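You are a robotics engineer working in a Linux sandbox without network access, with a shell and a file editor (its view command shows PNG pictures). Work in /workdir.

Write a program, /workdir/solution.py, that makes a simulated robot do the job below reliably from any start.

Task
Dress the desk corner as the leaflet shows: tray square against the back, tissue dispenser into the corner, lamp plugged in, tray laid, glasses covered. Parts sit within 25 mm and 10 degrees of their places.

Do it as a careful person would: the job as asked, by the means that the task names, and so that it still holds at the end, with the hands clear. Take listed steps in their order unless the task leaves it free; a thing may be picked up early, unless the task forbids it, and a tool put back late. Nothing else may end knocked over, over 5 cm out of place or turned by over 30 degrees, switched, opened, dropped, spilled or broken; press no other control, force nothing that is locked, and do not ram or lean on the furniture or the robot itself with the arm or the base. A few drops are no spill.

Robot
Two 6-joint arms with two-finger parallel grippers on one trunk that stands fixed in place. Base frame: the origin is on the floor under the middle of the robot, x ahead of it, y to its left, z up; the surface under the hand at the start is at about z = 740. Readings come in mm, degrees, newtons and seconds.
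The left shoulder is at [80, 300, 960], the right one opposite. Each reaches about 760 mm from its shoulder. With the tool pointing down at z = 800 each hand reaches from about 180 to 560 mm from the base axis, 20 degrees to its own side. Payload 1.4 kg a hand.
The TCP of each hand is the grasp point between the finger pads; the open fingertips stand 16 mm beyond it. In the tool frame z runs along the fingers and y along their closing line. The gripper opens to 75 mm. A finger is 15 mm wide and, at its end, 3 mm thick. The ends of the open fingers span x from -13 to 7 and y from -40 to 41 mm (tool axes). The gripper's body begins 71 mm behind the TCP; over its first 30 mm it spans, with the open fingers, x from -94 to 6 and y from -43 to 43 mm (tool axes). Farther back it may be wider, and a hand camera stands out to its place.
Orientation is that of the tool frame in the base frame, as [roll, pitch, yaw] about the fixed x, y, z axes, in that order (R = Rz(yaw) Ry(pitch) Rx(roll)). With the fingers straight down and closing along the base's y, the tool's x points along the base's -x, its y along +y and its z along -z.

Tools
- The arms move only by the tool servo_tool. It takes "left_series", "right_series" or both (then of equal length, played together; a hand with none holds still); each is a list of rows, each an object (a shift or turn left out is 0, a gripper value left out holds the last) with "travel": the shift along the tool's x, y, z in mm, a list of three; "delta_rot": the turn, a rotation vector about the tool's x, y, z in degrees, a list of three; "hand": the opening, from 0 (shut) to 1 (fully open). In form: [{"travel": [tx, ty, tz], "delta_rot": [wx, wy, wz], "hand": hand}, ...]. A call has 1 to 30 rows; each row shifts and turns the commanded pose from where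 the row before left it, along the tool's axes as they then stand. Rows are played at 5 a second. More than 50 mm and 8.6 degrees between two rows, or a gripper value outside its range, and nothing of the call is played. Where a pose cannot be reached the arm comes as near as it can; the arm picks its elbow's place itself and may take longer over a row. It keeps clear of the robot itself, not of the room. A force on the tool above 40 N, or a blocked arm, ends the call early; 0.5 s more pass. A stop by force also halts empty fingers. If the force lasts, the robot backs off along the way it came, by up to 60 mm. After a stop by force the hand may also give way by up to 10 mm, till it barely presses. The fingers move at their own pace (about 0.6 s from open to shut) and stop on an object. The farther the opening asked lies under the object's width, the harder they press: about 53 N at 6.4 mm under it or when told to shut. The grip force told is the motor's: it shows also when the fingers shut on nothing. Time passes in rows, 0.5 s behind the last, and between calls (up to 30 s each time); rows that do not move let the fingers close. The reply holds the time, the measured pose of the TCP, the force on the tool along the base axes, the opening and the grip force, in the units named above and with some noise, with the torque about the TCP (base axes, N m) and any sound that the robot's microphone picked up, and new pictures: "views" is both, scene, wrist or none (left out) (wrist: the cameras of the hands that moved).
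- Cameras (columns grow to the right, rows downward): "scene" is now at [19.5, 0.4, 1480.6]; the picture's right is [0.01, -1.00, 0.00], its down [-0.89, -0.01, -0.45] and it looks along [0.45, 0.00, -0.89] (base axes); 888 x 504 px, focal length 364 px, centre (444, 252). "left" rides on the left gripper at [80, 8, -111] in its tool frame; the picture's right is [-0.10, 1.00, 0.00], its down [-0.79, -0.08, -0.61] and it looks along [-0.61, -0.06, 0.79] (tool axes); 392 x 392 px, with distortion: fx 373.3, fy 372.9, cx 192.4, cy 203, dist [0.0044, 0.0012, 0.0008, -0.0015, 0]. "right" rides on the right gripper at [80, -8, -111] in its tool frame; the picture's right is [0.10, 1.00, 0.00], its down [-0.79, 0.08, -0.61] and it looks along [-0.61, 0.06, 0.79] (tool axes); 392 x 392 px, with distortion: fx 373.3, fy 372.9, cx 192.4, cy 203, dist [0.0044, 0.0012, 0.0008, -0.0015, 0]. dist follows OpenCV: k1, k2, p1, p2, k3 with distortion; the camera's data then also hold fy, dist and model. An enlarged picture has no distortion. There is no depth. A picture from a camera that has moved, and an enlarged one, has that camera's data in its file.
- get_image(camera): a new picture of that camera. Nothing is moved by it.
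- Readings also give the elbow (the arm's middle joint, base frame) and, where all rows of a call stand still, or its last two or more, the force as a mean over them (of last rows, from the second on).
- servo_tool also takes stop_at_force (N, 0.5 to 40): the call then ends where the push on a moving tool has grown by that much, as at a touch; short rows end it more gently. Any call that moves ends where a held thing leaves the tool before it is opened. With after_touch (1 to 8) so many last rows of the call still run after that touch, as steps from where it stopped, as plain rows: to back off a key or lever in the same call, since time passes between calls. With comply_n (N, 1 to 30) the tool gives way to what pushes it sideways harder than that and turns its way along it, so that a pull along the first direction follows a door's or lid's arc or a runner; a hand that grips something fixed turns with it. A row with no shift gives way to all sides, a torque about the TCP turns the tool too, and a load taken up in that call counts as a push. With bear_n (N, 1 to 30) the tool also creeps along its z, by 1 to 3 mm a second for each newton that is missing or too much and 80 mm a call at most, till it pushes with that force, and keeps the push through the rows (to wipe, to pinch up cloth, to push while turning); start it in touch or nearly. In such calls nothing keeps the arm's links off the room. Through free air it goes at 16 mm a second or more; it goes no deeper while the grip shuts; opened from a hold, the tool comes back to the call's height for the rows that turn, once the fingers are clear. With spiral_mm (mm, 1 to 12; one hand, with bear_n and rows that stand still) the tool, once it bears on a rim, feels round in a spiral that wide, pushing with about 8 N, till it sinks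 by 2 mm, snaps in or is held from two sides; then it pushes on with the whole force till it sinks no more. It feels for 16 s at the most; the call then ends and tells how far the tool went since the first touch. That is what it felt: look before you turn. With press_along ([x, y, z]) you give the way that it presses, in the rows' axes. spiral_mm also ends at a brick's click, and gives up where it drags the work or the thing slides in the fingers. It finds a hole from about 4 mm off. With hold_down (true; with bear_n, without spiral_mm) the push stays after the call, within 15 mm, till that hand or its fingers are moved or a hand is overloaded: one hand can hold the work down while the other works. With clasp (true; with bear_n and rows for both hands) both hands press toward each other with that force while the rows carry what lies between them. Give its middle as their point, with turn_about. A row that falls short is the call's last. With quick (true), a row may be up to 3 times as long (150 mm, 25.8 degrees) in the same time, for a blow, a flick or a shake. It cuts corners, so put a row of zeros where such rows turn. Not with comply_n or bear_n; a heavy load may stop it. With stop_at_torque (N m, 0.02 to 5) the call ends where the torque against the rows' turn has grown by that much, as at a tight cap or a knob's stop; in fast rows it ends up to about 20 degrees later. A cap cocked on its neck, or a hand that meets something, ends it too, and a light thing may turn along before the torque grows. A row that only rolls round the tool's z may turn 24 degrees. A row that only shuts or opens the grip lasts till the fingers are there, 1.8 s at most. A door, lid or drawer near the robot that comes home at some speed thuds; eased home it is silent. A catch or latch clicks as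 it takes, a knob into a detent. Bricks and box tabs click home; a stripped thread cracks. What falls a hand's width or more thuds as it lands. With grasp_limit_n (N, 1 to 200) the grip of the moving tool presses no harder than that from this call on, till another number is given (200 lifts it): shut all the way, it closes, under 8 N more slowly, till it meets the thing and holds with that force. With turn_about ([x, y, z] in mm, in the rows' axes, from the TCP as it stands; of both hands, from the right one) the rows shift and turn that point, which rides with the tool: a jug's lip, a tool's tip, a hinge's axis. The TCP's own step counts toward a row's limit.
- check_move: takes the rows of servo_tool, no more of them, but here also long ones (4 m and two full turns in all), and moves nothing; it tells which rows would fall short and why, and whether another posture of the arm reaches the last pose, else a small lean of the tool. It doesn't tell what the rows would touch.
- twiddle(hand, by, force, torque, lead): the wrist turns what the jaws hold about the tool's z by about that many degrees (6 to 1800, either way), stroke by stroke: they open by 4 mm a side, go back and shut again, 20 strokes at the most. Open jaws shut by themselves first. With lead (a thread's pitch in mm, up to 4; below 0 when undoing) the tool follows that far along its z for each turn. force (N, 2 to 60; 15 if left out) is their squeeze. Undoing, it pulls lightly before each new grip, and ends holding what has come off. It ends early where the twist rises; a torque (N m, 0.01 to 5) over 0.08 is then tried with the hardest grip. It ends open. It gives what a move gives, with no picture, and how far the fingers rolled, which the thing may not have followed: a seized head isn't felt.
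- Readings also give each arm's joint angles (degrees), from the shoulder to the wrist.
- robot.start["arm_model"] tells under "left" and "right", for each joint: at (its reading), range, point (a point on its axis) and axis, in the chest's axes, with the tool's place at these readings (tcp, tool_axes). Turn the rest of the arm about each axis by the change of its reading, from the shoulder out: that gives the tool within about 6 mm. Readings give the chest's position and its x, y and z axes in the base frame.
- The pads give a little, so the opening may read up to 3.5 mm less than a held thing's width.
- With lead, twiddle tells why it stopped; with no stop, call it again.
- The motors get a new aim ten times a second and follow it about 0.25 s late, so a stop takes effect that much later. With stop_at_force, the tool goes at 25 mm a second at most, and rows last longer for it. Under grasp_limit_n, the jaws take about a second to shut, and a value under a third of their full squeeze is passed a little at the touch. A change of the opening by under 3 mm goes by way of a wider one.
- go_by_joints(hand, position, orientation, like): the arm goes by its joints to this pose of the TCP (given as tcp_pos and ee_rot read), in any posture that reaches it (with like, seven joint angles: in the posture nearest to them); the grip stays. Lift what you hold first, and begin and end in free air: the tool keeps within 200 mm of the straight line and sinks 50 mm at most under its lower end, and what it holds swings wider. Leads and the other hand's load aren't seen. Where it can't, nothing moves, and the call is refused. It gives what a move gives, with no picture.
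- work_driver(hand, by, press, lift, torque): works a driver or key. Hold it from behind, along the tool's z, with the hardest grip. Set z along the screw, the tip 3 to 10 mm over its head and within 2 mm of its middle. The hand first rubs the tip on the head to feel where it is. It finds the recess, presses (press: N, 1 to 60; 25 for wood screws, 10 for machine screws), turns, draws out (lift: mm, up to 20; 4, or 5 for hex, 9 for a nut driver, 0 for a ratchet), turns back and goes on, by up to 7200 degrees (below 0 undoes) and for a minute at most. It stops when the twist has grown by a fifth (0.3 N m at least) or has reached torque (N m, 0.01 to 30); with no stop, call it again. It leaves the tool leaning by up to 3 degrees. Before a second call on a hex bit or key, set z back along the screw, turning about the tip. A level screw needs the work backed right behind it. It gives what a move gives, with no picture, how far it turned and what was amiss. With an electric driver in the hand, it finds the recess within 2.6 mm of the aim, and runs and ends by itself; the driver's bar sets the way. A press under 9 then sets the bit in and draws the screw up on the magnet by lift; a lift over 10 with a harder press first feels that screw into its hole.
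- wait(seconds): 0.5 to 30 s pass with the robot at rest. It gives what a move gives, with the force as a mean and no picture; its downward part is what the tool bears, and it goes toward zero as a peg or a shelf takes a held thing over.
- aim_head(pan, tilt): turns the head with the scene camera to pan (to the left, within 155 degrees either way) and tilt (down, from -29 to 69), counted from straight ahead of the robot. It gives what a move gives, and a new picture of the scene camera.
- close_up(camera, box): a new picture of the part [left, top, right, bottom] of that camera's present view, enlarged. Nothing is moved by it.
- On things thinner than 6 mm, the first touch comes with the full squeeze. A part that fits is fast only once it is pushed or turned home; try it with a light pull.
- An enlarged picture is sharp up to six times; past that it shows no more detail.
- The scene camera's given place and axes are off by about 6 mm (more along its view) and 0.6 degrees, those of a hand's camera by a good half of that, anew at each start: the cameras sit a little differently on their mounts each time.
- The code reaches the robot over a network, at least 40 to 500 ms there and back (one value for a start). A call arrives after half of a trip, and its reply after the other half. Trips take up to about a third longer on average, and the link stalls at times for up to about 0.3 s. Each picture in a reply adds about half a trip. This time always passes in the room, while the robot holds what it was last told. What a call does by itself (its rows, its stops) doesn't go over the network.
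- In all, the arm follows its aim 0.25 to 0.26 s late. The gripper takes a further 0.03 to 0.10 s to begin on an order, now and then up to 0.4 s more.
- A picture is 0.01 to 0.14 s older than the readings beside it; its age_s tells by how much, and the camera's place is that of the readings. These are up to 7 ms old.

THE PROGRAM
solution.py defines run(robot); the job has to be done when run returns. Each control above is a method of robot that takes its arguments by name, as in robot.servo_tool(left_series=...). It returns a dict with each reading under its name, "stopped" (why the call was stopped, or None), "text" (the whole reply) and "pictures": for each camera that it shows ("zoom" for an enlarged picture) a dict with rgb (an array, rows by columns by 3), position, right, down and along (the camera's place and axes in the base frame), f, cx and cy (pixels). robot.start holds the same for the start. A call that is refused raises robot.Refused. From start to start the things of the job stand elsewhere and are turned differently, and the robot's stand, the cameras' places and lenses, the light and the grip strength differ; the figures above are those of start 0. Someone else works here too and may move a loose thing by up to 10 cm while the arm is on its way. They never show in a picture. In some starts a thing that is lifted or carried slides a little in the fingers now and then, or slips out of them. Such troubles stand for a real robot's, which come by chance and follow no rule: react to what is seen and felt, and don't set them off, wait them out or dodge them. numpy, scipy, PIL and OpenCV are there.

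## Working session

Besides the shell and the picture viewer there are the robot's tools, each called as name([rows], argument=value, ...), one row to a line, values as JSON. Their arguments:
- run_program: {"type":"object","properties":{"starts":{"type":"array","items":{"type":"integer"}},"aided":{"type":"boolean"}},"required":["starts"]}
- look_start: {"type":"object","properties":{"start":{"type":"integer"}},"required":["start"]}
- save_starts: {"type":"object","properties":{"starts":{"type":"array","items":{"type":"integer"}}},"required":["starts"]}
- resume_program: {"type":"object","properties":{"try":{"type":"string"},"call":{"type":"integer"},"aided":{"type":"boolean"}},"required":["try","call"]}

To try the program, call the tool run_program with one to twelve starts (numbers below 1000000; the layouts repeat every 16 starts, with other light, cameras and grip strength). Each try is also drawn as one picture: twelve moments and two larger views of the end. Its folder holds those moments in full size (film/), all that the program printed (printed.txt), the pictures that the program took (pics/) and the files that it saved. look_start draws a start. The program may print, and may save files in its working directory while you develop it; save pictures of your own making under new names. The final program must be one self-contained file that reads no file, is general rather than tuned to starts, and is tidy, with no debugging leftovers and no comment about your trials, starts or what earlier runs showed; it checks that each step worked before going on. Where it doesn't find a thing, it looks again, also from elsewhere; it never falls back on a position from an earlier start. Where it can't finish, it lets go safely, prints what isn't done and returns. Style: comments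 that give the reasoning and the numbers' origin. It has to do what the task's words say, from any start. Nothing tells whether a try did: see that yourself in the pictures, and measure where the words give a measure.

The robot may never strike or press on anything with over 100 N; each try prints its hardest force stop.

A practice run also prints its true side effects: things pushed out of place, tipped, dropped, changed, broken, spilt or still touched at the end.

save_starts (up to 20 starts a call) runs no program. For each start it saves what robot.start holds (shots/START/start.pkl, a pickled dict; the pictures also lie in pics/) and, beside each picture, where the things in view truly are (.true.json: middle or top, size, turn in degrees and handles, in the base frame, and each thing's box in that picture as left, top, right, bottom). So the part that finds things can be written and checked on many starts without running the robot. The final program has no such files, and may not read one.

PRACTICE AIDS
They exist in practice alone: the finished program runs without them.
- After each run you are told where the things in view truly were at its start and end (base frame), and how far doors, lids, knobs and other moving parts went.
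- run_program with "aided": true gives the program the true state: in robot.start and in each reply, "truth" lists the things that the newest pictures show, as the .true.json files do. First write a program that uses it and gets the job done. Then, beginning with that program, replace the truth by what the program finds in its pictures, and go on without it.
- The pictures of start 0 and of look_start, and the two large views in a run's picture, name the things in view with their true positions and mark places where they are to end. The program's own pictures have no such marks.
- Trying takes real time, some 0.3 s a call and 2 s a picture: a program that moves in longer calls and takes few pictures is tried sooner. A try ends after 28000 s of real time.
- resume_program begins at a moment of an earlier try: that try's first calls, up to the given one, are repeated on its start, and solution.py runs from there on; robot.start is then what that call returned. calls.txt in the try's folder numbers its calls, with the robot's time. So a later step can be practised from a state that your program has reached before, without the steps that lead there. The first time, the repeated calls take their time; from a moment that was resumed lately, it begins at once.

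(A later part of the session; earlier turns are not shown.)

```bash
cd /workdir; cat src/e_arm.py
```

```text
# ---------------------------------------------------------------------------
# Moving an arm, and knowing where its hand truly is
# ---------------------------------------------------------------------------
PARKED = np.array([120, -10, 95, 80, 0, 0]) * DEG  # beside the trunk, out of the scene camera's sight
BRISK, STEADY, GENTLE = 32.0, 16.0, 5.0  # mean mm a row; the fastest rows are half as long again


def finger_outline(width):
    """The fingers' edges as the hand camera sees them, in the tool frame."""
    def part(a, b, side, inward, count, start, end):
        a, b = [(np.array(p) + (0, width / 2, 0)) * (1, side, 1) for p in (a, b)]
        return line(a + (b - a) * start, a + (b - a) * end, inward, DARK, count)

    tip, knee, heel = (6.35, 2.6, 14.6), (6.55, 7.35, -12.6), (6.7, 24, -52.5)
    parts = []
    for side in (-1, 1):
        parts += [part(tip, knee, side, (0, -side, 0), 12, 0.1, 0.9),
                  part(knee, heel, side, (0, -side, 0), 16, 0.1, 0.6)]
        if width > 20:
            parts.append(part((-11.2, -0.4, 7.2), (-51.6, 2.5, -36.7), side, (0, side, 0), 12, 0.2, 0.9))
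    return np.vstack(parts)


def finger_screens(width):
    """Hulls, in the tool frame, of what the hand hides from its own camera."""
    hulls = [Hull.around(grid((-90, 7), (-70, 70), (-66, -100)))]
    end = [(9, -1.5, 18), (9, 5, 18), (-13, -1.5, 12), (9, 10, -12), (-35, -1.5, -12), (9, -1.5, -12)]
    root = [(9, -1.5, -10), (9, 9, -10), (-34, -1.5, -10), (9, 28, -52), (9, 28, -70), (-85, 0, -70), (9, 0, -70)]
    return hulls + [Hull.around((np.array(points) + (0, width / 2, 0)) * (1, side, 1))
                    for points in (end, root) for side in (-1, 1)]


class Arm:
    def __init__(self, robot, side):
        self.robot, self.side = robot, side
        self.parked = PARKED * (SIDES[side], 1, 1, 1, 1, 1)
        self.errors, self.covariance = np.zeros(len(ERROR_TERMS) + 1), np.eye(len(ERROR_TERMS) + 1)
        self.held, self.grasp = None, None
        self.hold, self.first_hold = None, None  # the held thing's pose in the tool frame: now, and as taken
        self.load, self.mishaps = NO_LOAD, Counter()  # mishaps: how often each grasp has gone wrong
        self.q, self.mount = None, None  # mount: the camera's pose in the tool frame
        self.read(robot.start)
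        self.aim = self.reading  # the commanded pose, from which the next rows count

    # -- where the hand is --------------------------------------------------
    def read(self, reply):
        T = shift(*reply[self.side + "_tcp_pos"])
        T[:3, :3] = Rotation.from_euler("xyz", reply[self.side + "_ee_rot"], degrees=True).as_matrix()
        self.width, self.told = reply[self.side + "_grip_width"], reply.get("text", "")
        if self.held and "snap" in self.told:
            self.held.snapped = True
        before, self.reading, self.q = self.q, T, joints_for(self.side, T)[0]
        if before is not None:  # the local error terms fade over some 60 degrees of joint travel
            keep = np.r_[np.ones(len(self.errors) - 6), np.full(6, math.exp(-norm(self.q - before) / (60 * DEG)))]
            self.errors = self.errors * keep
            self.covariance = self.covariance * np.outer(keep, keep) + np.diag(1 - keep ** 2)
        self.carry_along()

    def carry_along(self):
        if self.held:
            T = self.T @ self.hold
            if not self.held.lifted:  # it stays flat on the desk, however the hand tilts
                pinch = apply(inv(self.hold), PINCH)
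                T = standing(*apply(T, pinch)[:2], DESK_Z, yaw_of(T)) @ shift(*-pinch[:2])
            self.held.T = T

    def forget_load(self):
        self.held.lose()
        self.held = None

    def error(self, q):
        rates, sag = error_rates(self.side, q, self.load)
        return twist(rates @ self.errors + sag)

    @property
    def T(self):
        """The tool's true pose."""
        return self.reading @ self.error(self.q)

    @property
    def is_parked(self):
        return np.abs(self.q - self.parked).max() < 5 * DEG

    def postures(self, T, rounds=1):
        """Joint readings that truly bring the tool to T, and the angle left to the limits."""
        q, slack = joints_for(self.side, T)
        for _ in range(rounds):
            q, slack = joints_for(self.side, T @ inv(self.error(q)))
        return q, slack

    def guess(self):
        rates = error_rates(self.side, self.q, self.load)[0]
        return Guess(self.T, np.linalg.cholesky(rates @ self.covariance @ rates.T))

    def learn(self, guess):
        """Kalman update of the error terms from a fitted guess of the present pose."""
        gain = self.covariance @ error_rates(self.side, self.q, self.load)[0].T @ inv(guess.root).T
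        self.errors = self.errors + gain @ guess.u
        self.covariance = self.covariance - gain @ (np.eye(6) - guess.covariance) @ gain.T
        self.carry_along()

    def loosen_foot(self, spread):
        """Allow for a desk that is believed to be this far from where it is: mm along x and y, and a turn."""
        self.covariance[FOOT_TERMS, FOOT_TERMS] += (spread / FOOT_SIZES) ** 2

    @property
    def foot_error(self):
        """The level part of the foot's error, as a pose that carries the base frame."""
        x, y, yaw = self.errors[FOOT_TERMS] * FOOT_SIZES
        foot = link_frames(self.side, self.q)[0]
        return foot @ standing(x, y, 0, yaw) @ inv(foot)

    @foot_error.setter
    def foot_error(self, T):
        foot = link_frames(self.side, self.q)[0]
        self.errors[FOOT_TERMS] = twist_of(inv(foot) @ T @ foot)[[0, 1, 5]] / FOOT_SIZES

    def view(self):
        view = View(self.send(self.aim[None], views="wrist")["pictures"][self.side])
        if self.mount is None:
            self.mount = inv(self.reading) @ view.T
        view.T = self.T @ self.mount
        view.screens = [hull.at(inv(self.mount)) for hull in finger_screens(self.width)]
        return view

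    def calibrate_mount(self):
        """Find the camera's place on the hand from the fingers' outlines at three openings."""
        root = np.diag([2.4, 1.6, 4.6] + [0.2 * DEG] * 3)  # the mounts' scatter, in the camera's axes
        for width in (OPEN, 35, 0):
            self.grip(width)
            view = self.view()
            view.screens = []
            gap = self.width if width else -2.1  # shut pads are pressed in
            mount, fingers = Guess(self.mount, root), Guess(np.eye(4), np.zeros(6), lambda _: finger_outline(gap))
            fit_outlines(view, mount, np.eye(4), [fingers], (18, 12, 8, 5, 3, 2.5))
            if fingers.share > 0.5:
                self.mount, root = mount.T, root @ np.linalg.cholesky(mount.covariance)
        self.grip(OPEN)

    def clearance(self, q, width, solids, loaded=False):
        """For each posture, the least gap from the arm, and its load, to the solids and to the robot."""
        frames = link_frames(self.side, q)
        tool, hand = frames[6] @ self.error(q), hand_balls(self.side, width)
        parts = [(tool, hand)] + [(tool @ inv(frames[6]) @ frames[k], balls) for k, balls in LINK_BALLS.items()]
        centres = np.concatenate([apply(T, balls[:, :3]) for T, balls in parts], 1)
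        radii = np.concatenate([balls[:, 3] for _, balls in parts])
        # The fingers have to come near the desk top, the rest should not.
        above = (centres[..., 2] - radii)[:, 2 * len(FINGER_BALLS):].min(1) - DESK_Z - Tray.FLOOR
        # The servo keeps the hand off the robot by its readings, so both poses have to be clear.
        found = [above, gaps(solids + ROBOT_PARTS[self.side], centres, radii),
                 gaps(SERVO_GUARDS[self.side], apply(frames[6], hand[:, :3]), hand[:, 3]) - 2]
        if loaded and self.held:
            found.append(gaps(solids + ROBOT_PARTS[self.side], apply(tool @ self.hold, self.held.skin), 0))
        return np.min(found, axis=0)

    # -- moving -------------------------------------------------------------
    def send(self, poses, width=None, **options):
        """Play one row for each commanded pose; returns the last reply."""
        steps = twist_of(inv(np.concatenate([self.aim[None], poses[:-1]])) @ poses)
        rows = [{"travel": step[:3].tolist(), "delta_rot": (step[3:] / DEG).tolist()} for step in steps]
        if width is not None:
            rows[0]["hand"] = float(np.clip(width / OPEN, 0, 1))
        for first in range(0, len(rows), 30):
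            reply = self.robot.servo_tool(**{self.side + "_series": rows[first:first + 30]}, **options)
            self.read(reply)
            self.aim = poses[first:first + 30][-1]
            # A row that falls short also ends the call, but only the text says so.
            if reply["stopped"] or "out of reach" in self.told:
                self.aim = self.reading
                raise Trouble(f"the {self.side} arm stopped: {reply['stopped'] or 'out of reach'}")
            if self.held and not self.grasp.fits(self.width):
                raise Trouble(f"the {self.held.name} slipped out of the fingers")
        return reply

    def grip(self, width, force=200):
        self.send(np.array([self.aim] * (1 if force == 200 else 4)), width, grasp_limit_n=force)

    def lag(self):
        """How far each joint stays behind its command through friction (measured in small steps)."""
        shoulder = abs(gravity_torques(link_frames(self.side, self.q))[1])
        return np.array([0.17, 0.17 + 0.03 * shoulder, 0.17, 0.13, 0.2, 0.15]) * DEG

    def command(self, q):
        """The command that holds these postures against the load, were there no friction."""
        return q - load_torques(link_frames(self.side, q), self.load) / STIFFNESS

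    def follow(self, q, pace, width=None, **options):
        """Move along closely spaced postures, easing in and out."""
        lag, poses = self.lag(), tool_at(self.side, q)
        extra = joints_for(self.side, self.aim)[0] - self.command(self.q)
        lead = np.clip(extra, -lag, lag)
        # What the command had beyond friction fades out, so that a change of load comes softly.
        fading = 1 + int(np.abs(extra - lead).max() / (1.5 * DEG))
        steps = twist_of(inv(poses[:-1]) @ poses[1:])
        # A row may shift 50 mm and turn 8.6 degrees, so a degree counts as 7 mm.
        way = np.r_[0, np.cumsum(np.maximum(norm(steps[:, :3]), 7 * norm(steps[:, 3:]) / DEG) + 1e-6)]
        t = np.linspace(0, 1, math.ceil(way[-1] / pace) + fading + 1)[1:]
        t = t - 0.3 * np.sin(2 * math.pi * t) / (2 * math.pi) * (1 if pace == BRISK else 2)
        rows = np.stack([np.interp(t * way[-1], way, angles) for angles in q.T], 1)
        commands = self.command(rows) + np.outer(np.maximum(1 - np.arange(1, len(t) + 1) / fading, 0), extra - lead)
        for command, step in zip(commands, np.diff(np.vstack([self.q, rows]), axis=0)):
            lead = np.clip(lead + 4 * step, -lag, lag)  # each joint is led by its lag in the way that it goes
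            command += lead
        commands = np.clip(commands, JOINT_LOW - 0.7 * SPARE, JOINT_HIGH + 0.7 * SPARE)
        self.send(tool_at(self.side, np.vstack([commands, commands[-1]])), width, **options)

    def line(self, T):
        """Postures along the straight way from here to the true pose T."""
        q, slack = self.postures(between(self.T, T, 12), 2)
        if slack[1:].min() < -2 * SPARE or np.abs(np.diff(q, axis=0)).max() > 30 * DEG:
            raise Trouble(f"the {self.side} arm can't go straight there")
        return q

    def reach(self, T, pace=STEADY, width=None, **options):
        self.follow(self.line(T), pace, width, **options)

    def carry(self, place, pace=GENTLE, push=None, point=None):
        """Move the load straight to this pose; it bears its weight, or pushes with a force at a point of it.

        The joints are so soft that a command beyond a surface would skid along it.  So the command
        stays at the surface, and each joint is led by just the angle that yields the force.
        """
        force = self.held.weight * UP if push is None else push
        self.load = -force, apply(self.hold, self.held.skin.mean(0) if point is None else point)
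        self.reach(place @ inv(self.hold), pace)

    def relax(self):
        T, self.load = self.T, NO_LOAD
        self.reach(T)

    def settle(self, T, tolerance=1.0, tries=3):
        """Nudge the joints till the tool is within tolerance of the true pose T."""
        if norm(twist_of(inv(self.T) @ T)[3:]) > 2 * DEG:
            self.reach(T, GENTLE)
        for _ in range(tries):
            if norm(self.T[:3, 3] - T[:3, 3]) < tolerance:
                break
            wanted, command = self.postures(T, 2)[0], joints_for(self.side, self.aim)[0]
            way, extra = np.sign(wanted - self.q), command - self.command(self.q)
            # A joint that goes on keeps the lead that it has; one that turns back first crosses its friction.
            led = self.command(wanted) + way * np.clip(way * extra, self.lag() * 0.8, 2.5 * DEG)
            command = np.where(np.abs(wanted - self.q) > 0.04 * DEG, led, command)
            self.send(tool_at(self.side, np.array([command] * 2)))

    def reset_aim(self, q):
        """Command a posture in absolute terms, which rids the rows' origin of any drift."""
        T = tool_at(self.side, q)
        angles = Rotation.from_matrix(T[:3, :3]).as_euler("xyz", degrees=True)
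        self.read(self.robot.go_by_joints(hand=self.side, position=T[:3, 3].tolist(), orientation=angles.tolist()))
        self.aim = T
```

```bash
cd /workdir; cat src/f_desk.py
```

```text
# ---------------------------------------------------------------------------
# What is known of the desk
# ---------------------------------------------------------------------------
class Sighting:
    """A thing's outline fitted to a picture near a trial pose, and how far the picture bears it out."""

    def __init__(self, view, thing, guess):
        self.T, self.guess = guess.T, guess
        poses = facing(view, thing, self.T[None])
        samples = thing.samples[view.sees(apply(poses[0], thing.samples[:, :3]), guess.hulls)]
        weight = np.abs(samples[:, 4]).sum()
        self.visible = weight / np.abs(thing.samples[:, 4]).sum()
        self.colour = colour_scores(view, samples, poses)[0] / max(weight, 0.1)
        self.merit = (self.colour + guess.share) * math.sqrt(self.visible)
        self.in_sight = self.visible > 0.3 and guess.seen >= 15
        # True sightings reach 0.7 or more in both measures; look-alikes fail in at least one.
        self.holds = self.in_sight and min(self.colour, guess.share) > 0.45 and self.colour + guess.share > 1.25
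        # From low down the colour samples miss, but an outline that stays put tells enough.
        self.stays = self.holds or guess.seen >= 12 and guess.share > 0.7
        self.gone = not self.stays and guess.seen >= 12 and guess.share < 0.5


def facing(view, thing, poses):
    """The poses, turned toward the eye if the thing is round."""
    if thing.period:
        return poses
    eye = apply(inv(poses), view.eye)
    return poses @ turn(2, np.arctan2(eye[:, 1], eye[:, 0]))


class Desk:
    def __init__(self, robot):
        self.robot = robot
        self.corner, self.leaflet, self.tray, self.dispenser = Corner(), Leaflet(), Tray(), Dispenser()
        self.lamp, self.remote = Lamp(), Remote()
        self.bottles, self.tumblers, self.covers = [Bottle(), Bottle()], [Tumbler(), Tumbler()], [Cover(), Cover()]
        # The most distinct things are sought first, so that they can't be taken for the others.
        self.loose = [self.tray, self.dispenser, *self.bottles, self.lamp, *self.covers, self.remote, *self.tumblers]
        self.uneven = []  # places where a load came down on something unseen
        self.plain, self.given_scene_pose, self.scene_pose, self.wood = None, None, None, {}

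    def known(self, *without):
        return [t for t in [self.corner, self.leaflet] + self.loose if t.T is not None and t not in without]

    def missing(self):
        return [thing for thing in self.loose if thing.T is None]

    def solids(self, *without):
        return [solid for thing in self.known(*without) for solid in thing.solids_at(thing.T)]

    def hulls(self, *without):
        robot = [part.hull for part in (ROBOT_BODY, *PARKED_BULK.values())]
        return robot + [hull for thing in self.known(*without) for hull in thing.hulls()]

    def places(self, step, margin=0):
        """Points all over the desk top; before the corner is found, all over the arms' range."""
        if self.corner.T is None:
            return grid(np.arange(250, 850, step), np.arange(-450, 550, step), [DESK_Z])
        x0, x1, y0, y1 = np.array(DESK_AREA) + (margin, -margin, margin, -margin)
        return apply(self.corner.T, grid(np.arange(x0, x1, step), np.arange(y0, y1, step), [0]))

    def floor(self, places):
        """The height at which something stands at these places: on the tray or on the desk."""
        if self.tray.T is None:
            return np.full(len(places), DESK_Z)
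        return DESK_Z + Tray.FLOOR * (Tray.bulk.at(self.tray.T).distance(places * (1, 1, 0) + (DESK_Z + 9) * UP) < 0)

    def find_wood(self, view, camera):
        """Take the wood's colour from the warmer half of the bare desk; if little shows, from before."""
        points = self.places(12, 20)
        points = points[view.sees(points, self.hulls()) & (self.floor(points) == DESK_Z)]
        if len(points) > 30 or camera not in self.wood:
            shades = sample(view.shade, view.project(points)) if len(points) > 30 else view.shade.reshape(-1, 3)
            self.wood[camera] = np.median(shades[shades[:, 1] >= np.median(shades[:, 1])], axis=0)
        view.wood = self.wood[camera]

    def sighting(self, view, thing, T, doubt):
        """Fit the thing's outline, starting from T, which may be off by doubt."""
        guess = thing.guess(T, doubt, self.hulls(thing))
        reach = np.clip(1.5 * doubt * view.f / norm(T[:3, 3] - view.eye), 4, 20)
        camera = Guess(view.T, view.doubt)
        fit_outlines(view, camera, np.eye(4), [guess], (reach, 0.7 * reach, 0.4 * reach + 2, 3, 2.5))
        sighting, view.T = Sighting(view, thing, guess), camera.base
        return sighting

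    def search(self, view, thing, doubt=0):
        """Look for the thing all over the picture; returns the best sighting that holds, if any."""
        places = self.places(thing.step)
        if thing is not self.tray:
            places[:, 2] = self.floor(places)
        colour, points = thing.anchors
        near, height = cv2.dilate(view.colour(colour), np.ones((3, 3))), points[0][2] * UP
        places = places[sample(near, view.project(places + height), cv2.BORDER_CONSTANT) > 0]
        places = places[view.sees(places + height, self.hulls(thing))]
        places = places[gaps(self.solids(thing), places[:, None] + 12 * UP, 0) > 8]
        trials = [facing(view, thing, standing(*places.T, yaw) @ shift(-x, -y))
                  for yaw in thing.yaws for x, y, _ in points]
        scores = np.array([colour_scores(view, thing.samples, poses) for poses in trials])
        which, scores, found = scores.argmax(0), scores.max(0) / np.abs(thing.samples[:, 4]).sum(), []
        while len(scores) and scores.max() > 0.1 and len(found) < 4 * len(thing.variants):
            k = scores.argmax()
            found += [self.sighting(view, thing, trials[which[k]][k] @ turn(2, variant), 2 * thing.step + doubt)
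                      for variant in thing.variants]
            scores[norm(places - places[k]) < 5 * thing.step] = -1
        found += [self.sighting(view, thing, home, 6) for home in thing.homes
                  if not any(norm(home[:3, 3] - other.T[:3, 3]) < 30 for other in self.known(thing, self.tray))]
        return max((s for s in found if s.holds), key=lambda s: s.merit, default=None)

    def scene_view(self):
        """The scene camera's picture at twice its size, put together from four close-ups."""
        plain = self.plain
        height, width = plain["rgb"].shape[:2]
        whole = dict(plain, rgb=np.zeros((2 * height, 2 * width, 3), np.uint8),
                     f=2 * plain["f"], cx=2 * plain["cx"], cy=2 * plain["cy"])
        for left, top in grid((0, width // 2), (0, height // 2)).tolist():
            part = self.robot.close_up(camera="scene", box=[left, top, left + width // 2, top + height // 2])
            part = part["pictures"]["zoom"]
            scale = whole["f"] / part["f"]
            to_whole = np.array([[scale, 0, whole["cx"] - 0.5 - scale * (part["cx"] - 0.5)],
                                 [0, scale, whole["cy"] - 0.5 - scale * (part["cy"] - 0.5)]])
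            cv2.warpAffine(part["rgb"], to_whole, (2 * width, 2 * height), whole["rgb"], cv2.INTER_NEAREST,
                           cv2.BORDER_TRANSPARENT)
        view = View(whole)
        if self.scene_pose is not None:
            view.T = self.scene_pose
        self.find_wood(view, "scene")
        return view

    def calibrate_scene(self, view):
        """Fit the scene camera's pose to the robot's own front edge and to everything known."""
        def front_edge(_):
            sides = [line((135, y, 860), (160, y, 860), (0, -y, 0), DARK, 6) for y in (-430, 430)]
            front = [line((162, -430, 860), (162, 430, 860), (-1, 0, 0), kind, 40) for kind in (DARK, COOL)]
            return np.vstack(sides + front)

        things = [thing for thing in self.known() if thing is not self.leaflet]
        camera = Guess(self.given_scene_pose, [5, 5, 7] + [0.6 * DEG] * 3)
        camera.u = np.linalg.solve(camera.root, twist_of(inv(camera.base) @ view.T))
        guesses = [thing.guess(thing.T, 15, self.hulls(thing)) for thing in things]
        fit_outlines(view, camera, np.eye(4), guesses + [Guess(np.eye(4), [0.5, 0.5, 0.5, 0, 0, 0], front_edge)],
                     (20, 14, 10, 6, 4, 3, 2.5) if len(things) == 1 else (4, 3, 2.5))
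        self.scene_pose = view.T
        for thing, guess in zip(things, guesses):
            thing.T = guess.T

    def update(self, view, doubt):
        """Check each thing where it is believed to be, then search for those that are missing."""
        for thing in self.known(self.corner):
            sighting = max((self.sighting(view, thing, thing.T, off) for off in (3, 10)), key=lambda s: s.merit)
            if sighting.holds:
                thing.T, thing.doubt = sighting.T, doubt
            elif sighting.visible > 0.6:
                thing.lose()
        self.seek_missing(view, doubt)

    def seek_missing(self, view, doubt):
        for thing in [self.leaflet] + self.loose:
            if thing.T is None:
                sighting = self.search(view, thing)
                if sighting:
                    thing.T, thing.doubt = sighting.T, doubt

    def find_corner(self):
        """Find the socket with the head camera, turned elsewhere if need be; from then on the head stays as it is."""
        for pan, tilt in ((0, 60), (0, 50), (20, 55), (-20, 55)):
            self.plain = self.robot.aim_head(pan=pan, tilt=tilt)["pictures"]["scene"]
            view = self.scene_view()
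            sighting = self.search(view, self.corner)
            if sighting:
                self.corner.T, self.given_scene_pose = sighting.T, view.T
                self.calibrate_scene(view)
                self.find_wood(view, "scene")
                self.seek_missing(view, 1.0)
                self.calibrate_scene(view)
                return self.update(view, 1.0)

    def spot_corner(self, arm):
        """Look for the socket with a hand camera whose true pose is still some degrees in doubt."""
        view = arm.view()
        self.find_wood(view, arm.side)
        view.doubt = np.array([8, 8, 8, 2.5 * DEG, 2.5 * DEG, 2.5 * DEG])
        sighting = self.search(view, self.corner, 25)
        if sighting:
            self.corner.T = sighting.T

    def survey(self):
        """Look over the desk with the scene camera; the arms must be out of its sight."""
        view = self.scene_view()
        self.update(view, 1.0)
        return view

    def glance(self, arm):
        """Look with the hand camera, which corrects the hand's pose and the things in sight.

        Returns the view and a sighting for each thing that should show in it.
        """
        view = arm.view()
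        self.find_wood(view, arm.side)
        sightings = {arm.held: self.look_at_load(view, arm)} if arm.held else {}

        def fresh(things):
            return [thing.guess(thing.T, max(thing.doubt, 0.5), self.hulls(thing)) for thing in things]

        things = self.known(arm.held, self.leaflet)
        parts = [guess.edges_in(view) for guess in fresh(things)]
        things, E = [thing for thing, part in zip(things, parts) if len(part) > 5], np.vstack(parts)
        if not things:
            return view, sightings
        # How far off the edges may show, as an angle: from the hand's turns and from its shifts.
        root = arm.guess().root
        spread = norm(root[3:]).max() + norm(root[:3]).max() / np.median(norm(E[:, :3] - view.eye))
        reach = np.clip(2 * spread * view.f, 6, 16)
        starts = [view.T] + (rough_aims(view, E, min(2 * spread, 8 * DEG), 3) if spread > 1.3 * DEG else [])
        fits = []
        for start in starts:
            hand, guesses = arm.guess(), fresh(things)
            hand.u = np.linalg.solve(hand.root, twist_of(inv(hand.base) @ start @ inv(arm.mount)))
            agreed = fit_outlines(view, hand, arm.mount, guesses, (reach, 0.8 * reach, 0.5 * reach + 1, 4, 3, 2.5))
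            fits.append((agreed - hand.u @ hand.u, hand, guesses))
        _, hand, guesses = max(fits, key=lambda fit: fit[0])
        view.T = hand.T @ arm.mount
        self.last_hand = hand  # DEV
        if hand.share > 0.45 and hand.seen > 20:
            arm.learn(hand)
        for thing, guess in zip(things, guesses):
            sighting = Sighting(view, thing, guess)
            if not sighting.stays and guess.seen >= 12:  # it may only be a little farther off than was thought
                loosely = self.sighting(view, thing, thing.T, 10)
                sighting = loosely if loosely.holds else sighting
            if sighting.stays and sighting.visible > 0.3 and thing is not self.corner:  # a sliver would mislead
                thing.T, thing.doubt = sighting.T, 1.0
            elif sighting.gone and sighting.visible > 0.6 and thing is not self.corner:
                thing.doubt = 3.0
            sightings[thing] = sighting
        return view, sightings

    def look_at_load(self, view, arm):
        """See how the held thing lies in the fingers: as before, as it was taken, or else sunk or swung between the pads."""
        thing, tool = arm.held, arm.T
        pinch = standing(*apply(tool, PINCH), heading_of(tool))

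        def slipped(sunk, swung):
            return pinch @ shift(0, 0, -sunk) @ turn(1, swung * DEG) @ inv(pinch) @ thing.T

        def fitted(T, reaches):
            axes, point = (inv(T) @ pinch)[:3, :3], (inv(T) @ pinch)[:3, 3]
            rates = np.block([[axes, np.cross(point, axes.T).T], [np.zeros((3, 3)), axes]])
            guess = Guess(T, rates * thing.play, thing.outline, self.hulls(thing))
            fit_outlines(view, Guess(view.T, np.zeros(6)), np.eye(4), [guess], reaches)
            return guess

        def merit(guess):
            return guess.share - 0.01 * norm(apply(guess.T, thing.skin) - apply(thing.T, thing.skin)).mean() ** 0.5

        narrow, wide = (7, 4, 3, 2.5), (20, 13, 8, 4, 3, 2.5)
        as_taken = tool @ arm.first_hold if thing.lifted else thing.T
        guess = max(fitted(thing.T, narrow), fitted(thing.T, wide), fitted(as_taken, narrow), key=merit)
        if guess.share < 0.92 and thing.lifted:
            slid = max((fitted(slipped(*slip), wide) for slip in thing.slips), key=merit)
            # Among so many tries one fits a little better by chance; a real slide halves the misfit.
            if 1.05 - slid.share < 0.5 * (1.05 - guess.share):
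                guess = slid
        if guess.share > 0.5:
            arm.hold, thing.T = arm.hold @ inv(thing.T) @ guess.T, guess.T
        return Sighting(view, thing, guess)
```

```bash
cd /workdir; cat src/g_plan.py
```

```text
# ---------------------------------------------------------------------------
# Planning
# ---------------------------------------------------------------------------
LIFT = 35.0  # a load is raised this far straight up, which clears the tray's rim


def polar(side, T):
    """A pose as the arm finds it natural: azimuth, radius, height, and the hand's turn, lean and cant."""
    x, y, z = T[:3, 3] - (60, 300 * SIDES[side], 0)
    azimuth, cant = math.atan2(y, x), math.asin(T[2, 1])
    ahead, _, up = (turn(0, -cant) @ turn(2, -heading_of(T)) @ T)[:3, 2]
    return np.array([azimuth, math.hypot(x, y), z, wrap(heading_of(T) - azimuth), math.atan2(ahead, -up), cant])


def from_polar(side, c):
    azimuth, radius, z, turned, lean, cant = np.moveaxis(c, -1, 0)
    return hand_pose(60 + radius * np.cos(azimuth), 300 * SIDES[side] + radius * np.sin(azimuth), z,
                     azimuth + turned, lean, cant)


def shortfall(value, wanted, scale):
    """A cost that grows with the square of what a value lacks."""
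    return (np.maximum(wanted - value, 0) / scale) ** 2


def plan_route(arm, goal, solids):
    """Postures along a smooth arch from here to the goal: clear of everything, yet no higher than needed."""
    def margins(curves):
        q, slack = arm.postures(from_polar(arm.side, curves))
        return q, slack, arm.clearance(q.reshape(-1, 6), arm.width, solids, True).reshape(slack.shape)

    ends = np.array([polar(arm.side, arm.T), polar(arm.side, goal)])
    t, k = np.linspace(0, 1, 41), np.arange(8)
    bezier = np.array([math.comb(7, i) for i in k]) * t[:, None] ** k * (1 - t[:, None]) ** (7 - k)
    _, slack, gap = margins(ends)
    if slack[1] < -2 * SPARE or gap[1] < -4:
        raise Trouble(f"the {arm.side} arm can't get there")
    # Near its ends a route may be as tight as they are.
    least_gap = np.minimum(14, np.minimum(gap[0] + 60 * t, gap[1] + 60 * (1 - t)) - 2)
    least_slack = min(slack.min() - 0.5 * DEG, 2 * DEG)
    unit_step = np.array([0.2 * DEG, 1, 1, 0.3 * DEG, 0.3 * DEG, 0.15 * DEG])

    def lacks(slack, gap, spare=0):
        return np.maximum(np.concatenate([least_gap - gap, (least_slack - slack) / DEG], -1) + spare, 0)

    def judge(controls):
        curves = bezier @ controls
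        q, slack, gap = margins(curves)
        steps = np.abs(np.diff(q, axis=1)).max(-1)
        faults = lacks(slack, gap).sum(1) + np.maximum(steps - 25 * DEG, 0).sum(1) / DEG
        cost = shortfall(gap, 30, 5).mean(1) + shortfall(slack, 8 * DEG, 3 * DEG).mean(1) + steps.sum(1)
        if arm.held:  # a load is best kept low and upright
            cost += curves[..., 2].mean(1) / 25 + np.abs(curves[..., 4:] - ends[1, 4:]).sum(2).mean(1) / (8 * DEG)
        return cost + 100 * (faults > 0) + faults, faults

    def mends(control):
        """Gauss-Newton steps, from bold to timid, that bend an arch away from where it is too tight."""
        lack = lacks(*margins(bezier @ control + np.vstack([0 * unit_step, np.diag(unit_step)])[:, None])[1:], 2)
        J = (np.tile(bezier[:, 1:-1], (2, 1))[..., None] * (lack[1:] - lack[0]).T[:, None]).reshape(-1, 36)
        return [-np.linalg.solve(J.T @ J + damping * np.eye(36), J.T @ lack[0]).reshape(6, 6) * unit_step
                for damping in (0.01, 0.1, 1)]

    controls = []
    for rise, back, lean in np.vstack([grid((0, 45, 100, 190), (-40, 0, 70, 150), [0]),
                                       grid((100, 190), (0, 70), [0.3])]):
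        inner = ends + (0, -back, 0, 0, lean, 0)
        inner[:, 2] = ends[:, 2].max() + rise
        controls.append([ends[0], *np.repeat(inner, 3, 0), ends[1]])
    controls, random = np.array(controls), np.random.default_rng(0)
    for attempt in range(60):  # the best arches are bent till one is clear, and with a load a bit longer
        cost, faults = judge(controls)
        order = cost.argsort()
        if faults[order[0]] == 0 and attempt >= (6 if arm.held else 0):
            return arm.postures(from_polar(arm.side, bezier @ controls[order[0]]), 2)[0]
        controls = controls[order[np.arange(24) % 3]]
        bends = np.cumsum(random.normal(size=(21, 6, 6)), 1) * 35 * random.random((21, 1, 1)) ** 2 * unit_step
        bends[::2] = bends[::2, ::-1]
        bends[:9] = np.stack([mends(control) for control in controls[:3]], 1).reshape(9, 6, 6)
        controls[3:, 1:-1] += bends
        controls[:, :, 2] = np.maximum(controls[:, :, 2], ends[:, 2].min())
    raise Trouble(f"no clear way for the {arm.side} arm")


def plan_approach(arm, T, point, solids):
    """A pose from which the open hand can go straight to T, and in which its camera shows the point."""
    behind = unit(np.cross(UP, T[:3, 1]))  # the way lies between the fingers, so they stay astride the thing
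    slant, length = grid(np.arange(-20, 71, 10) * DEG, (30, 45, 70, 100)).T[..., None]
    offsets = length * (np.cos(slant) * UP + np.sin(slant) * behind)
    poses = shift(*np.moveaxis(offsets[:, None] * np.array([0.25, 0.5, 0.75, 1])[:, None], -1, 0)) @ T
    q, slack = arm.postures(poses)
    gap = arm.clearance(q.reshape(-1, 6), arm.width, solids).reshape(slack.shape)
    _, down, ahead = apply(inv(poses[:, -1] @ arm.mount), point).T
    cost = (shortfall(gap, 25, 6).max(1) + shortfall(slack, 6 * DEG, 2 * DEG).max(1) + shortfall(offsets[:, 2], 80, 25)
            + shortfall(np.arctan2(down, ahead), -13 * DEG, 4 * DEG))  # the picture ends 28 degrees above its middle
    return poses[cost.argmin(), -1]


def grasp_costs(arm, thing, grasps, places, solids, step=15 * DEG, swings=np.eye(4)):
    """What each grasp costs at each place, infinite if it can't be done, and the turn of a round thing for it."""
    turns = np.arange(0, 2 * math.pi, step) if thing.period == 0 else np.zeros(1)
    poses = (places[:, None] @ turn(2, turns))[:, :, None] @ (swings @ np.array([grasp.T for grasp in grasps]))
    in_reach, costs = joints_for(arm.side, poses)[1] > -35 * DEG, np.full(poses.shape[:3], np.inf)
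    openings = np.array([max(grasp.opening, grasp.size) for grasp in grasps])
    for opening in np.unique(openings):
        chosen = in_reach & (openings == opening)
        if chosen.any():
            q, slack = arm.postures(poses[chosen])
            if thing.lifted:
                slack = np.minimum(slack, joints_for(arm.side, shift(0, 0, LIFT) @ tool_at(arm.side, q))[1])
            gap = arm.clearance(q, opening, solids)
            cost = shortfall(gap, 22, 7) + shortfall(slack, 14 * DEG, 6 * DEG) + 0.3 * q[:, 5] ** 2
            costs[chosen] = np.where((gap > 0) & (slack > 0.5 * DEG), cost, np.inf)
    return costs.min(1) + [grasp.penalty + 2 * arm.mishaps[grasp] for grasp in grasps], turns[costs.argmin(1)]


def take_costs(arm, thing, solids):
    """The same for all grasps of the thing where it lies; one that swings it needs room for that."""
    swings = np.array([grasp.swing for grasp in thing.grasps])
    costs, turns = grasp_costs(arm, thing, thing.grasps, thing.T[None], solids, swings=swings)
    askew = np.flatnonzero([grasp.skew for grasp in thing.grasps])
    for g in askew[costs[0, askew] < np.inf]:
        way = between(thing.T, thing.T @ swings[g], 4)[1:]
        costs[0, g] += np.inf if gaps(solids, apply(way, thing.skin), 0).min() < 5 else 0
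    return costs[0], turns[0]


def stopovers(desk, thing, keep_out):
    """Poses in which the thing can stand free and in the scene camera's sight, and a cost for each."""
    places = desk.places(45, 55)
    places = places[(places[:, 0] > 230) & (norm((places - thing.T[:3, 3])[:, :2]) < 600)]
    places[:, 2] = desk.floor(places)
    yaws = np.arange(0, thing.period or 0.1, 30 * DEG) + yaw_of(thing.T)
    poses = standing(*places.T[..., None], yaws).reshape(-1, 4, 4)
    skins = apply(poses, thing.skin)
    gap = gaps(desk.solids(thing) + keep_out, skins, 0)
    hidden = np.any([hull.hides(HEAD, skins[:, ::4].reshape(-1, 3)) for hull in desk.hulls(thing)], 0)
    free = (gap > 18) & (hidden.reshape(len(poses), -1).mean(1) < 0.15)
    for home in thing.homes:  # nothing is to come to its place before its turn
        free &= norm((poses - home)[:, :2, 3]) > 45
    for place in desk.uneven:
        free &= norm((poses - place)[:, :2, 3]) > 100
    if not free.any():
        raise Trouble(f"there is no free place for the {thing.name}")
    cost = shortfall(gap, FAR, 15) + norm((poses - thing.T)[:, :2, 3]) / 300 + (poses[:, 2, 3] > DESK_Z)
    return poses[free], cost[free]


class Move:
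    """One arm takes a thing with a grasp and sets it down; the turns are those of a round thing."""

    def __init__(self, cost, arm, thing, grasp, take_turn, place, final):
        self.cost, self.arm, self.thing, self.grasp = cost, arm, thing, grasp
        self.take_turn, self.place, self.final = take_turn, place, final


def plan_move(desk, arms, thing, goals, keep_out=()):
    """The first move of the cheapest way to a goal, or aside if there are no goals; None if there is no way.

    Where no grasp suits both ends, the thing is set down on the way and taken anew, by either hand.
    """
    def best_move(arm, chosen, places, costs, turns, final):
        total = takes[arm][0][chosen] + costs
        k, g = np.unravel_index(total.argmin(), total.shape)
        return Move(total[k, g], arm, thing, thing.grasps[chosen[g]], takes[arm][1][chosen[g]],
                    places[k] @ turn(2, turns[k, g]), final)

    hop, solids = 5.0, desk.solids(thing)  # hop: the cost of setting it down once more
    takes, arrivals, moves = {arm: take_costs(arm, thing, solids) for arm in arms}, {}, []
    for arm in arms if goals else ():
        costs, turns = grasp_costs(arm, thing, thing.grasps, np.array(goals), solids)
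        costs[:, [not grasp.final for grasp in thing.grasps]] = np.inf
        arrivals[arm] = costs.min(0)
        moves.append(best_move(arm, np.arange(len(thing.grasps)), goals, costs, turns, True))
    if min([move.cost for move in moves], default=np.inf) > hop + 2:
        (places, extra), tables = stopovers(desk, thing, list(keep_out)), {}
        for arm in arms:
            penalties = [grasp.penalty for grasp in thing.grasps]
            rankings = [takes[arm][0], arrivals.get(arm, penalties), penalties]
            useful = np.unique([np.argsort(ranking)[:5] for ranking in rankings])
            tables[arm] = useful, *grasp_costs(arm, thing, [thing.grasps[g] for g in useful], places, solids, 30 * DEG)
        if goals:  # add what it costs to get on from each stopover, by one move or by two
            once = np.min([(costs + arrivals[arm][useful]).min(1) for arm, (useful, costs, _) in tables.items()], 0)
            twice = np.min([(costs + (costs + (extra + once + hop)[:, None]).min(0)).min(1)
                            for _, costs, _ in tables.values()], 0)
            extra = extra + np.minimum(once, twice) + hop
        moves += [best_move(arm, useful, places, costs + extra[:, None], turns, False)
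                  for arm, (useful, costs, turns) in tables.items()]
    return min((move for move in moves if move.cost < np.inf), key=lambda move: move.cost, default=None)


def plan_slide(desk):
    """Poses along which the tray can slide home, turning close by the back board, and what is in its way."""
    tray, corner = desk.tray, desk.corner.T
    start = inv(corner) @ tray.T
    (x, y), yaw = start[:2, 3], yaw_of(start)
    rim = rounded(133.5, 164, 24, 9, ANY, 15)[:, :3]
    beside = [t for t in desk.known(tray, desk.corner) if desk.floor(t.T[None, :3, 3])[0] == DESK_Z and t.T[2, 3] < 760]
    t, ways = np.linspace(0, 1, 31), []
    for turned in [a for a in (wrap(-yaw, math.pi) + k * math.pi for k in (-1, 0, 1)) if abs(a) < 115 * DEG]:
        for swerve in (0, -20, 20, -45, 45, -75, 75):
            yaws = yaw + turned * np.clip((t - 0.1) / 0.7, 0, 1)
            ys = np.interp(t, (0, 0.1, 0.35, 0.6, 0.85), (y, y, y / 2 + swerve, y / 2 + swerve, 0))
            # It keeps 15 mm from the board while it turns, as it slews a little in the grip.
            limit = -apply(turn(2, yaws), rim)[..., 0].max(1) - np.interp(t, (0, 0.1, 0.85, 1), (0, 15, 15, 0))
            xs = np.minimum(np.interp(t, (0.1, 0.85), (x, -133.5)), limit)
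            xs[0] = x
            poses = corner @ standing(xs, ys, 0, yaws)
            rims = apply(poses, rim)
            found = {thing: gaps(thing.solids_at(thing.T), rims, 0) for thing in beside}
            blockers = [thing for thing, gap in found.items() if gap.min() < min(10, gap[0] - 2)]
            cost = (10 * len(blockers) + sum(shortfall(gap.min(), 25, 10) for thing, gap in found.items()
                                             if thing not in blockers)
                    + 3 * (desk.dispenser in blockers) + abs(swerve) / 30 + abs(turned))
            ways.append((cost, poses, blockers))
    return min(ways, key=lambda way: way[0])[1:]
```

```bash
cd /workdir; sed -n 1,290p src/h_task.py
```

```text
# ---------------------------------------------------------------------------
# The job
# ---------------------------------------------------------------------------
class Step:
    """A place on the leaflet, in the corner's frame, and the things that can fill it."""

    def __init__(self, name, things, corner, x, y, z, on=None):
        self.name, self.things, self.home, self.on = name, things, corner.T @ shift(x, y, z), on
        self.rounds, self.tries, self.accepted = 0, 0, False  # rounds: moves of any kind; tries: those into the place
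        for thing in things:
            thing.homes.append(self.home)

    def goal(self):
        under = self.on and self.on.filled_by(1)
        return shift(*(under.T - self.on.home)[:2, 3]) @ self.home if under else self.home

    def filled_by(self, share):
        """The thing that sits here within this share of the task's 25 mm and 10 degrees."""
        for thing in self.things:
            if thing.T is not None:
                off = inv(self.goal()) @ thing.T
                turned = abs(wrap(yaw_of(off), thing.period)) if thing.period else 0
                if norm(off[:3, 3]) < share * thing.allowance and max(turned, tilt_of(off)) < share * 10 * DEG:
                    return thing
        return None

    def done(self):
        """Well inside the limits is wanted; once it was, or after three tries, inside them will do."""
        thing = self.filled_by(0.85 if self.accepted or self.tries >= 3 else 0.4)
        self.accepted = thing is not None and (thing.snapped or not isinstance(thing, Lamp))
        return self.accepted


class Plug:
    """The held lamp at the socket; a depth counts from where the pins' tips meet the socket's face."""

    def __init__(self, arm, home):
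        self.arm, self.home = arm, home

    def at(self, depth):
        return self.home @ shift(min(depth, Lamp.PINS) - Lamp.PINS)

    def hand_at(self, depth, offsets=np.eye(4)):
        return self.at(depth) @ offsets @ inv(self.arm.hold)

    @property
    def depth(self):
        return apply(inv(self.at(0)) @ self.arm.held.T, Lamp.TIPS)[0] - Lamp.TIPS[0]

    def press(self, force, depth):
        self.arm.carry(self.at(depth), 1.5, force * self.home[:3, 0] + Lamp.weight * UP, Lamp.TIPS)
        print("DEV tips", apply(inv(self.at(0)) @ self.arm.held.T, Lamp.TIPS) - Lamp.TIPS, force, _terr(self.arm.held))

    def enters(self):
        """Under a light push the pins go in by 7 mm or so, where they meet the contacts."""
        for force in (2.5, 5, 8):
            self.press(force, max(self.depth, 0))
        return self.depth > 4.5

    def feels_for_holes(self):
        """Slide the tips over the face in a spiral, wider upward where the sight is less sure."""
        self.press(3, self.depth)
        t = np.linspace(0, 1, 60)
        offsets = shift(0, 4 * t * np.sin(7 * math.pi * t), 6 * t * np.cos(7 * math.pi * t))
        self.arm.follow(self.arm.postures(self.hand_at(self.depth, offsets), 2)[0], 2)
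        return self.enters()

    def rock(self):
        """Keep up the push and circle by 1.5 degrees about the tips, which frees pins that jam askew."""
        t = np.linspace(0, 1, 40)
        swell = 1.5 * DEG * np.sin(math.pi * t)
        turns = turn(1, swell * np.cos(4 * math.pi * t)) @ turn(2, swell * np.sin(4 * math.pi * t))
        poses = self.hand_at(self.depth + 1, shift(*Lamp.TIPS) @ turns @ shift(*-Lamp.TIPS))
        self.arm.follow(self.arm.postures(poses, 2)[0], GENTLE)


class Job:
    def __init__(self, robot):
        self.robot, self.desk = robot, Desk(robot)
        self.arms, self.steps, self.finished = [Arm(robot, side) for side in SIDES], [], False
        self.looks_left, self.unsearched = 90, None  # for lost things: how many looks, and what they have left open

    def list_steps(self):
        """The leaflet's steps in its order; the places were measured on its plan of the desk."""
        desk, corner, floor = self.desk, self.desk.corner, Tray.FLOOR
        sides = (("left", 105), ("right", -105))
        glasses = [Step(f"the {side} tumbler", desk.tumblers, corner, -180, y, floor) for side, y in sides]
        self.steps = [Step("the tray", [desk.tray], corner, -133.5, 0, 0),
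                      Step("the tissue dispenser", [desk.dispenser], corner, -114, 336, 0),
                      Step("the lamp", [desk.lamp], corner, -23.5, 0, 53.5),
                      *[Step(f"the {side} bottle", desk.bottles, corner, -64, y, floor) for side, y in sides],
                      Step("the remote", [desk.remote], corner, -149, 0, floor), *glasses,
                      *[Step(f"the {side} cover", desk.covers, corner, -180, y, floor + Cover.SEAT, glass)
                        for (side, y), glass in zip(sides, glasses)]]

    # -- getting about ------------------------------------------------------
    def go(self, arm, T):
        self.park(*[other for other in self.arms if other is not arm])
        arm.follow(plan_route(arm, T, self.desk.solids(arm.held)), STEADY if arm.held else BRISK)

    def park(self, *arms):
        for arm in arms:
            if not arm.is_parked:
                goal = tool_at(arm.side, arm.parked) @ arm.error(arm.parked)
                arm.follow(plan_route(arm, goal, self.desk.solids(arm.held)), BRISK)
                arm.reset_aim(arm.parked)

    def look(self, arm, wanted=None):
        """Glance with the hand camera; unless a board hides it, the wanted thing has to be where expected."""
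        view, sightings = self.desk.glance(arm)
        if wanted in sightings and sightings[wanted].gone:
            wanted.lose()
            self.desk.seek_missing(view, 5)
            raise Trouble(f"the {wanted.name} is not where it was")
        return view

    def vantages(self, arm, radii, turns, cants):
        """Poses high over the desk, from which the hand camera looks down."""
        choices = grid(range(-60, 61, 20), radii, (950, 1010), turns, (-15, 0, 15, 30), cants)
        if self.desk.leaflet.T is None:  # it is the one thing that stands this high, at the back of the desk
            choices = choices[choices[:, 1] <= 330]
        poses = from_polar(arm.side, choices * (DEG, 1, 1, DEG, DEG, DEG))
        poses = poses[joints_for(arm.side, poses)[1] > 0]
        q, slack = arm.postures(poses)
        return poses[(slack > 4 * DEG) & (arm.clearance(q, OPEN, self.desk.solids()) > 30)]

    def shown_from(self, arm, poses, points):
        """For each pose, how well the hand camera would show each point between and above the fingers."""
        shown, hulls = [], self.desk.hulls()
        for camera in poses @ arm.mount:
            right, down, ahead = apply(inv(camera), points).T
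            seen = (np.abs(right) < 0.42 * ahead) & (down > -0.45 * ahead) & (down < 0.02 * ahead)
            for hull in hulls:
                seen[seen] = ~hull.hides(camera[:3, 3], points[seen], -3)
            shown.append(seen * np.minimum(400 / np.maximum(ahead, 1), 1) ** 2)  # beyond 400 mm things get small
        return np.array(shown)

    def tour(self, points, worth, unseen, count):
        """Bring a hand, look after look, to where it shows most of the points' worth; unseen is kept up to date."""
        # Only a hand that is turned or canted brings its camera far enough to see down behind the boards.
        poses = [self.vantages(arm, (230, 300, 400, 470, 530), (-100, -60, 0, 60, 100), (-25, 0, 25))
                 for arm in self.arms]
        shown = np.vstack([self.shown_from(arm, own, points) for arm, own in zip(self.arms, poses)])
        options = [(arm, T) for arm, own in zip(self.arms, poses) for T in own]
        for _ in range(count):
            k = (shown @ (worth * unseen) * [1 if arm.is_parked else 1.5 for arm, _ in options]).argmax()
            unseen *= 1 - 0.9 * shown[k]
            self.go(*options[k])
            yield options[k][0]

    def get_bearings(self, arm, marks, seek=True):
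        """Learn the arm's errors from three far-apart views of these points of known things."""
        poses = self.vantages(arm, (250, 330, 410), (-50, 0, 50), [0])
        merit, q = np.sqrt(self.shown_from(arm, poses, marks).sum(1)), arm.postures(poses)[0]
        for _ in range(3):
            k = merit.argmax()
            self.go(arm, poses[k])
            view = self.look(arm)
            if seek:
                self.desk.seek_missing(view, 3)
            merit *= np.minimum(norm(q - q[k]) / (70 * DEG), 1)

    def find_corner_by_hand(self):
        """Without the head camera: spot the socket, then learn both arms' errors and its true place together.

        The corner is taken to be where it was spotted, and each arm's foot to be off instead.  As
        the feet stand where they should on the whole, their mean error is then the corner's.
        """
        desk = self.desk
        sockets = grid(range(400, 801, 50), range(-300, 401, 50), [DESK_Z + 85])
        for first in self.tour(sockets, np.exp(-(norm(sockets - sockets.mean(0)) / 250) ** 2), np.ones(len(sockets)), 8):
            desk.spot_corner(first)
            if desk.corner.T is not None:
                break
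        else:
            raise Trouble("the socket is not in sight")
        arms = sorted(self.arms, key=lambda arm: arm is not first)
        first.loosen_foot(np.array([30, 30, 3 * DEG]))
        arms[1].loosen_foot(FOOT_SIZES)
        self.look(first)
        for count in (1, 2):
            self.get_bearings(arms[count - 1], apply(desk.corner.T, Corner.samples[:, :3]), False)
            back = inv(twist(np.mean([twist_of(arm.foot_error) for arm in arms[:count]], 0)))
            desk.corner.T = back @ desk.corner.T
            for arm in arms[:count]:
                arm.foot_error = back @ arm.foot_error
            print("DEV corner", desk.corner.T[:3, 3], yaw_of(desk.corner.T) / DEG, twist_of(back)[[0, 1, 5]] * (1, 1, 57))

    def find_leaflet(self):
        """It stands on the back half of the desk, where no board hides it."""
        desk = self.desk
        places = apply(desk.corner.T, grid(range(50, 201, 50), range(-600, 701, 50), (20, 80)))
        for arm in self.tour(places, 1, np.ones(len(places)), 8):
            desk.seek_missing(self.look(arm), 5)
            if desk.leaflet.T is not None:
                return

    def hunt(self):
        """Look for lost things with the hand cameras, first where they were and where the head camera can't see."""
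        desk = self.desk
        places = desk.places(25, 20) + 15 * UP
        hidden = np.any([hull.hides(HEAD, places) for hull in desk.hulls()], 0)
        worth = np.where(hidden | (desk.scene_pose is None), 1, 0.03)
        for thing in desk.missing():
            if thing.lost_at is not None:  # it may have been moved by 100 mm
                worth *= 1 + 30 * np.exp(-(norm((places - thing.lost_at)[:, :2]) / 100) ** 2)
        worth *= norm(np.c_[places[:, 0] - 60, np.abs(places[:, 1]) - 300]) < 700  # the arms' reach
        if self.unsearched is None:
            self.unsearched = np.ones(len(places))
        for arm in self.tour(places, worth, self.unsearched, min(14, self.looks_left)):
            self.looks_left -= 1
            desk.seek_missing(self.look(arm), 5)
            if not desk.missing():
                self.unsearched = None
                return

    def inspect(self, things):
        """See with the hand cameras whether these things are where they are believed to be."""
        for thing in things:
            thing.doubt = max(thing.doubt, 2)
        tops = [apply(thing.T, thing.skin[thing.skin[:, 2] == thing.skin[:, 2].max()]) for thing in things]
        points, owners = np.vstack(tops), np.repeat(things, [len(top) for top in tops])
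        worth, misses = np.concatenate([np.full(len(top), 1 / len(top)) for top in tops]), Counter()
        for arm in self.tour(points, worth, np.ones(len(points)), 2 + len(things)):
            view, sightings = self.desk.glance(arm)
            for thing, sighting in sightings.items():
                misses[thing] += thing in things and sighting.gone and sighting.visible > 0.4
                if misses[thing] >= 2:  # from one side the light may deceive
                    thing.lose()
            self.desk.seek_missing(view, 5)
            worth *= [thing.T is not None and thing.doubt > 1 for thing in owners]
            if not worth.any():
                return

    # -- taking and leaving -------------------------------------------------
    def take(self, arm, thing, grasp, turned=0.0):
        swing, arm.grasp = turn(2, turned) @ grasp.swing, grasp
        in_thing = swing @ grasp.T
        arm.grip(grasp.opening)
        T = thing.T @ in_thing
        self.go(arm, plan_approach(arm, T, apply(T, PINCH), self.desk.solids(thing)))
        self.look(arm, thing)
        # A second look from close by, with the fingers not yet round it.
        T = thing.T @ in_thing
        arm.reach(between(arm.T, T, 3)[1])
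        self.look(arm, thing)
        T = thing.T @ in_thing
        arm.reach(T, 8)
        arm.settle(T)
        miss = twist_of(inv(arm.T) @ T)
        if norm(miss[:3]) > 5:
            raise Trouble(f"the fingers met something on the way to the {thing.name}")
        arm.grip(0 if grasp.opening > grasp.size else OPEN, thing.squeeze)
        print("DEV took", thing.name, arm.width, miss[:3])
        if not grasp.fits(arm.width):
            raise Trouble(f"the {thing.name} was not caught")
        # The pads centre it and square it; what is left of the miss lies in their plane.
        thing.T = thing.T @ swing
        arm.held = thing
        arm.hold = arm.first_hold = twist(miss * (1, 0, 1, 0, 1, 0)) @ inv(grasp.T)

    def leave(self, arm, T):
        """Let go of the load, which rests in the pose T, and draw back."""
        thing, grasp = arm.held, arm.grasp
        arm.relax()
        arm.held, thing.T, thing.doubt = None, T, 3
        arm.grip(grasp.opening)
        arm.reach(plan_approach(arm, arm.T, apply(arm.T, PINCH), self.desk.solids(thing)), 10)
        self.look(arm)

    def stand(self, arm, height):
        self.leave(arm, standing(*arm.held.T[:2, 3], height, yaw_of(arm.held.T)))

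    def lower(self, arm, place, height):
        """From this height over the place, bring the load down till it rests there."""
        above = shift(0, 0, height) @ place
        arm.carry(above)
        arm.settle(above @ inv(arm.hold))
        arm.carry(place, 3)
        arm.carry(place, push=-1.5 * UP)
        print("DEV put", arm.held.name, twist_of(inv(place) @ arm.held.T) * (1, 1, 1, 57, 57, 57))
        if arm.held.T[2, 3] - place[2, 3] > 4:  # it may only have sunk in the fingers
            self.look(arm)
        return arm.held.T[2, 3] - place[2, 3] < 5

    def set_down(self, arm, place):
        self.go(arm, shift(0, 0, LIFT) @ place @ inv(arm.hold))
        self.look(arm)
```

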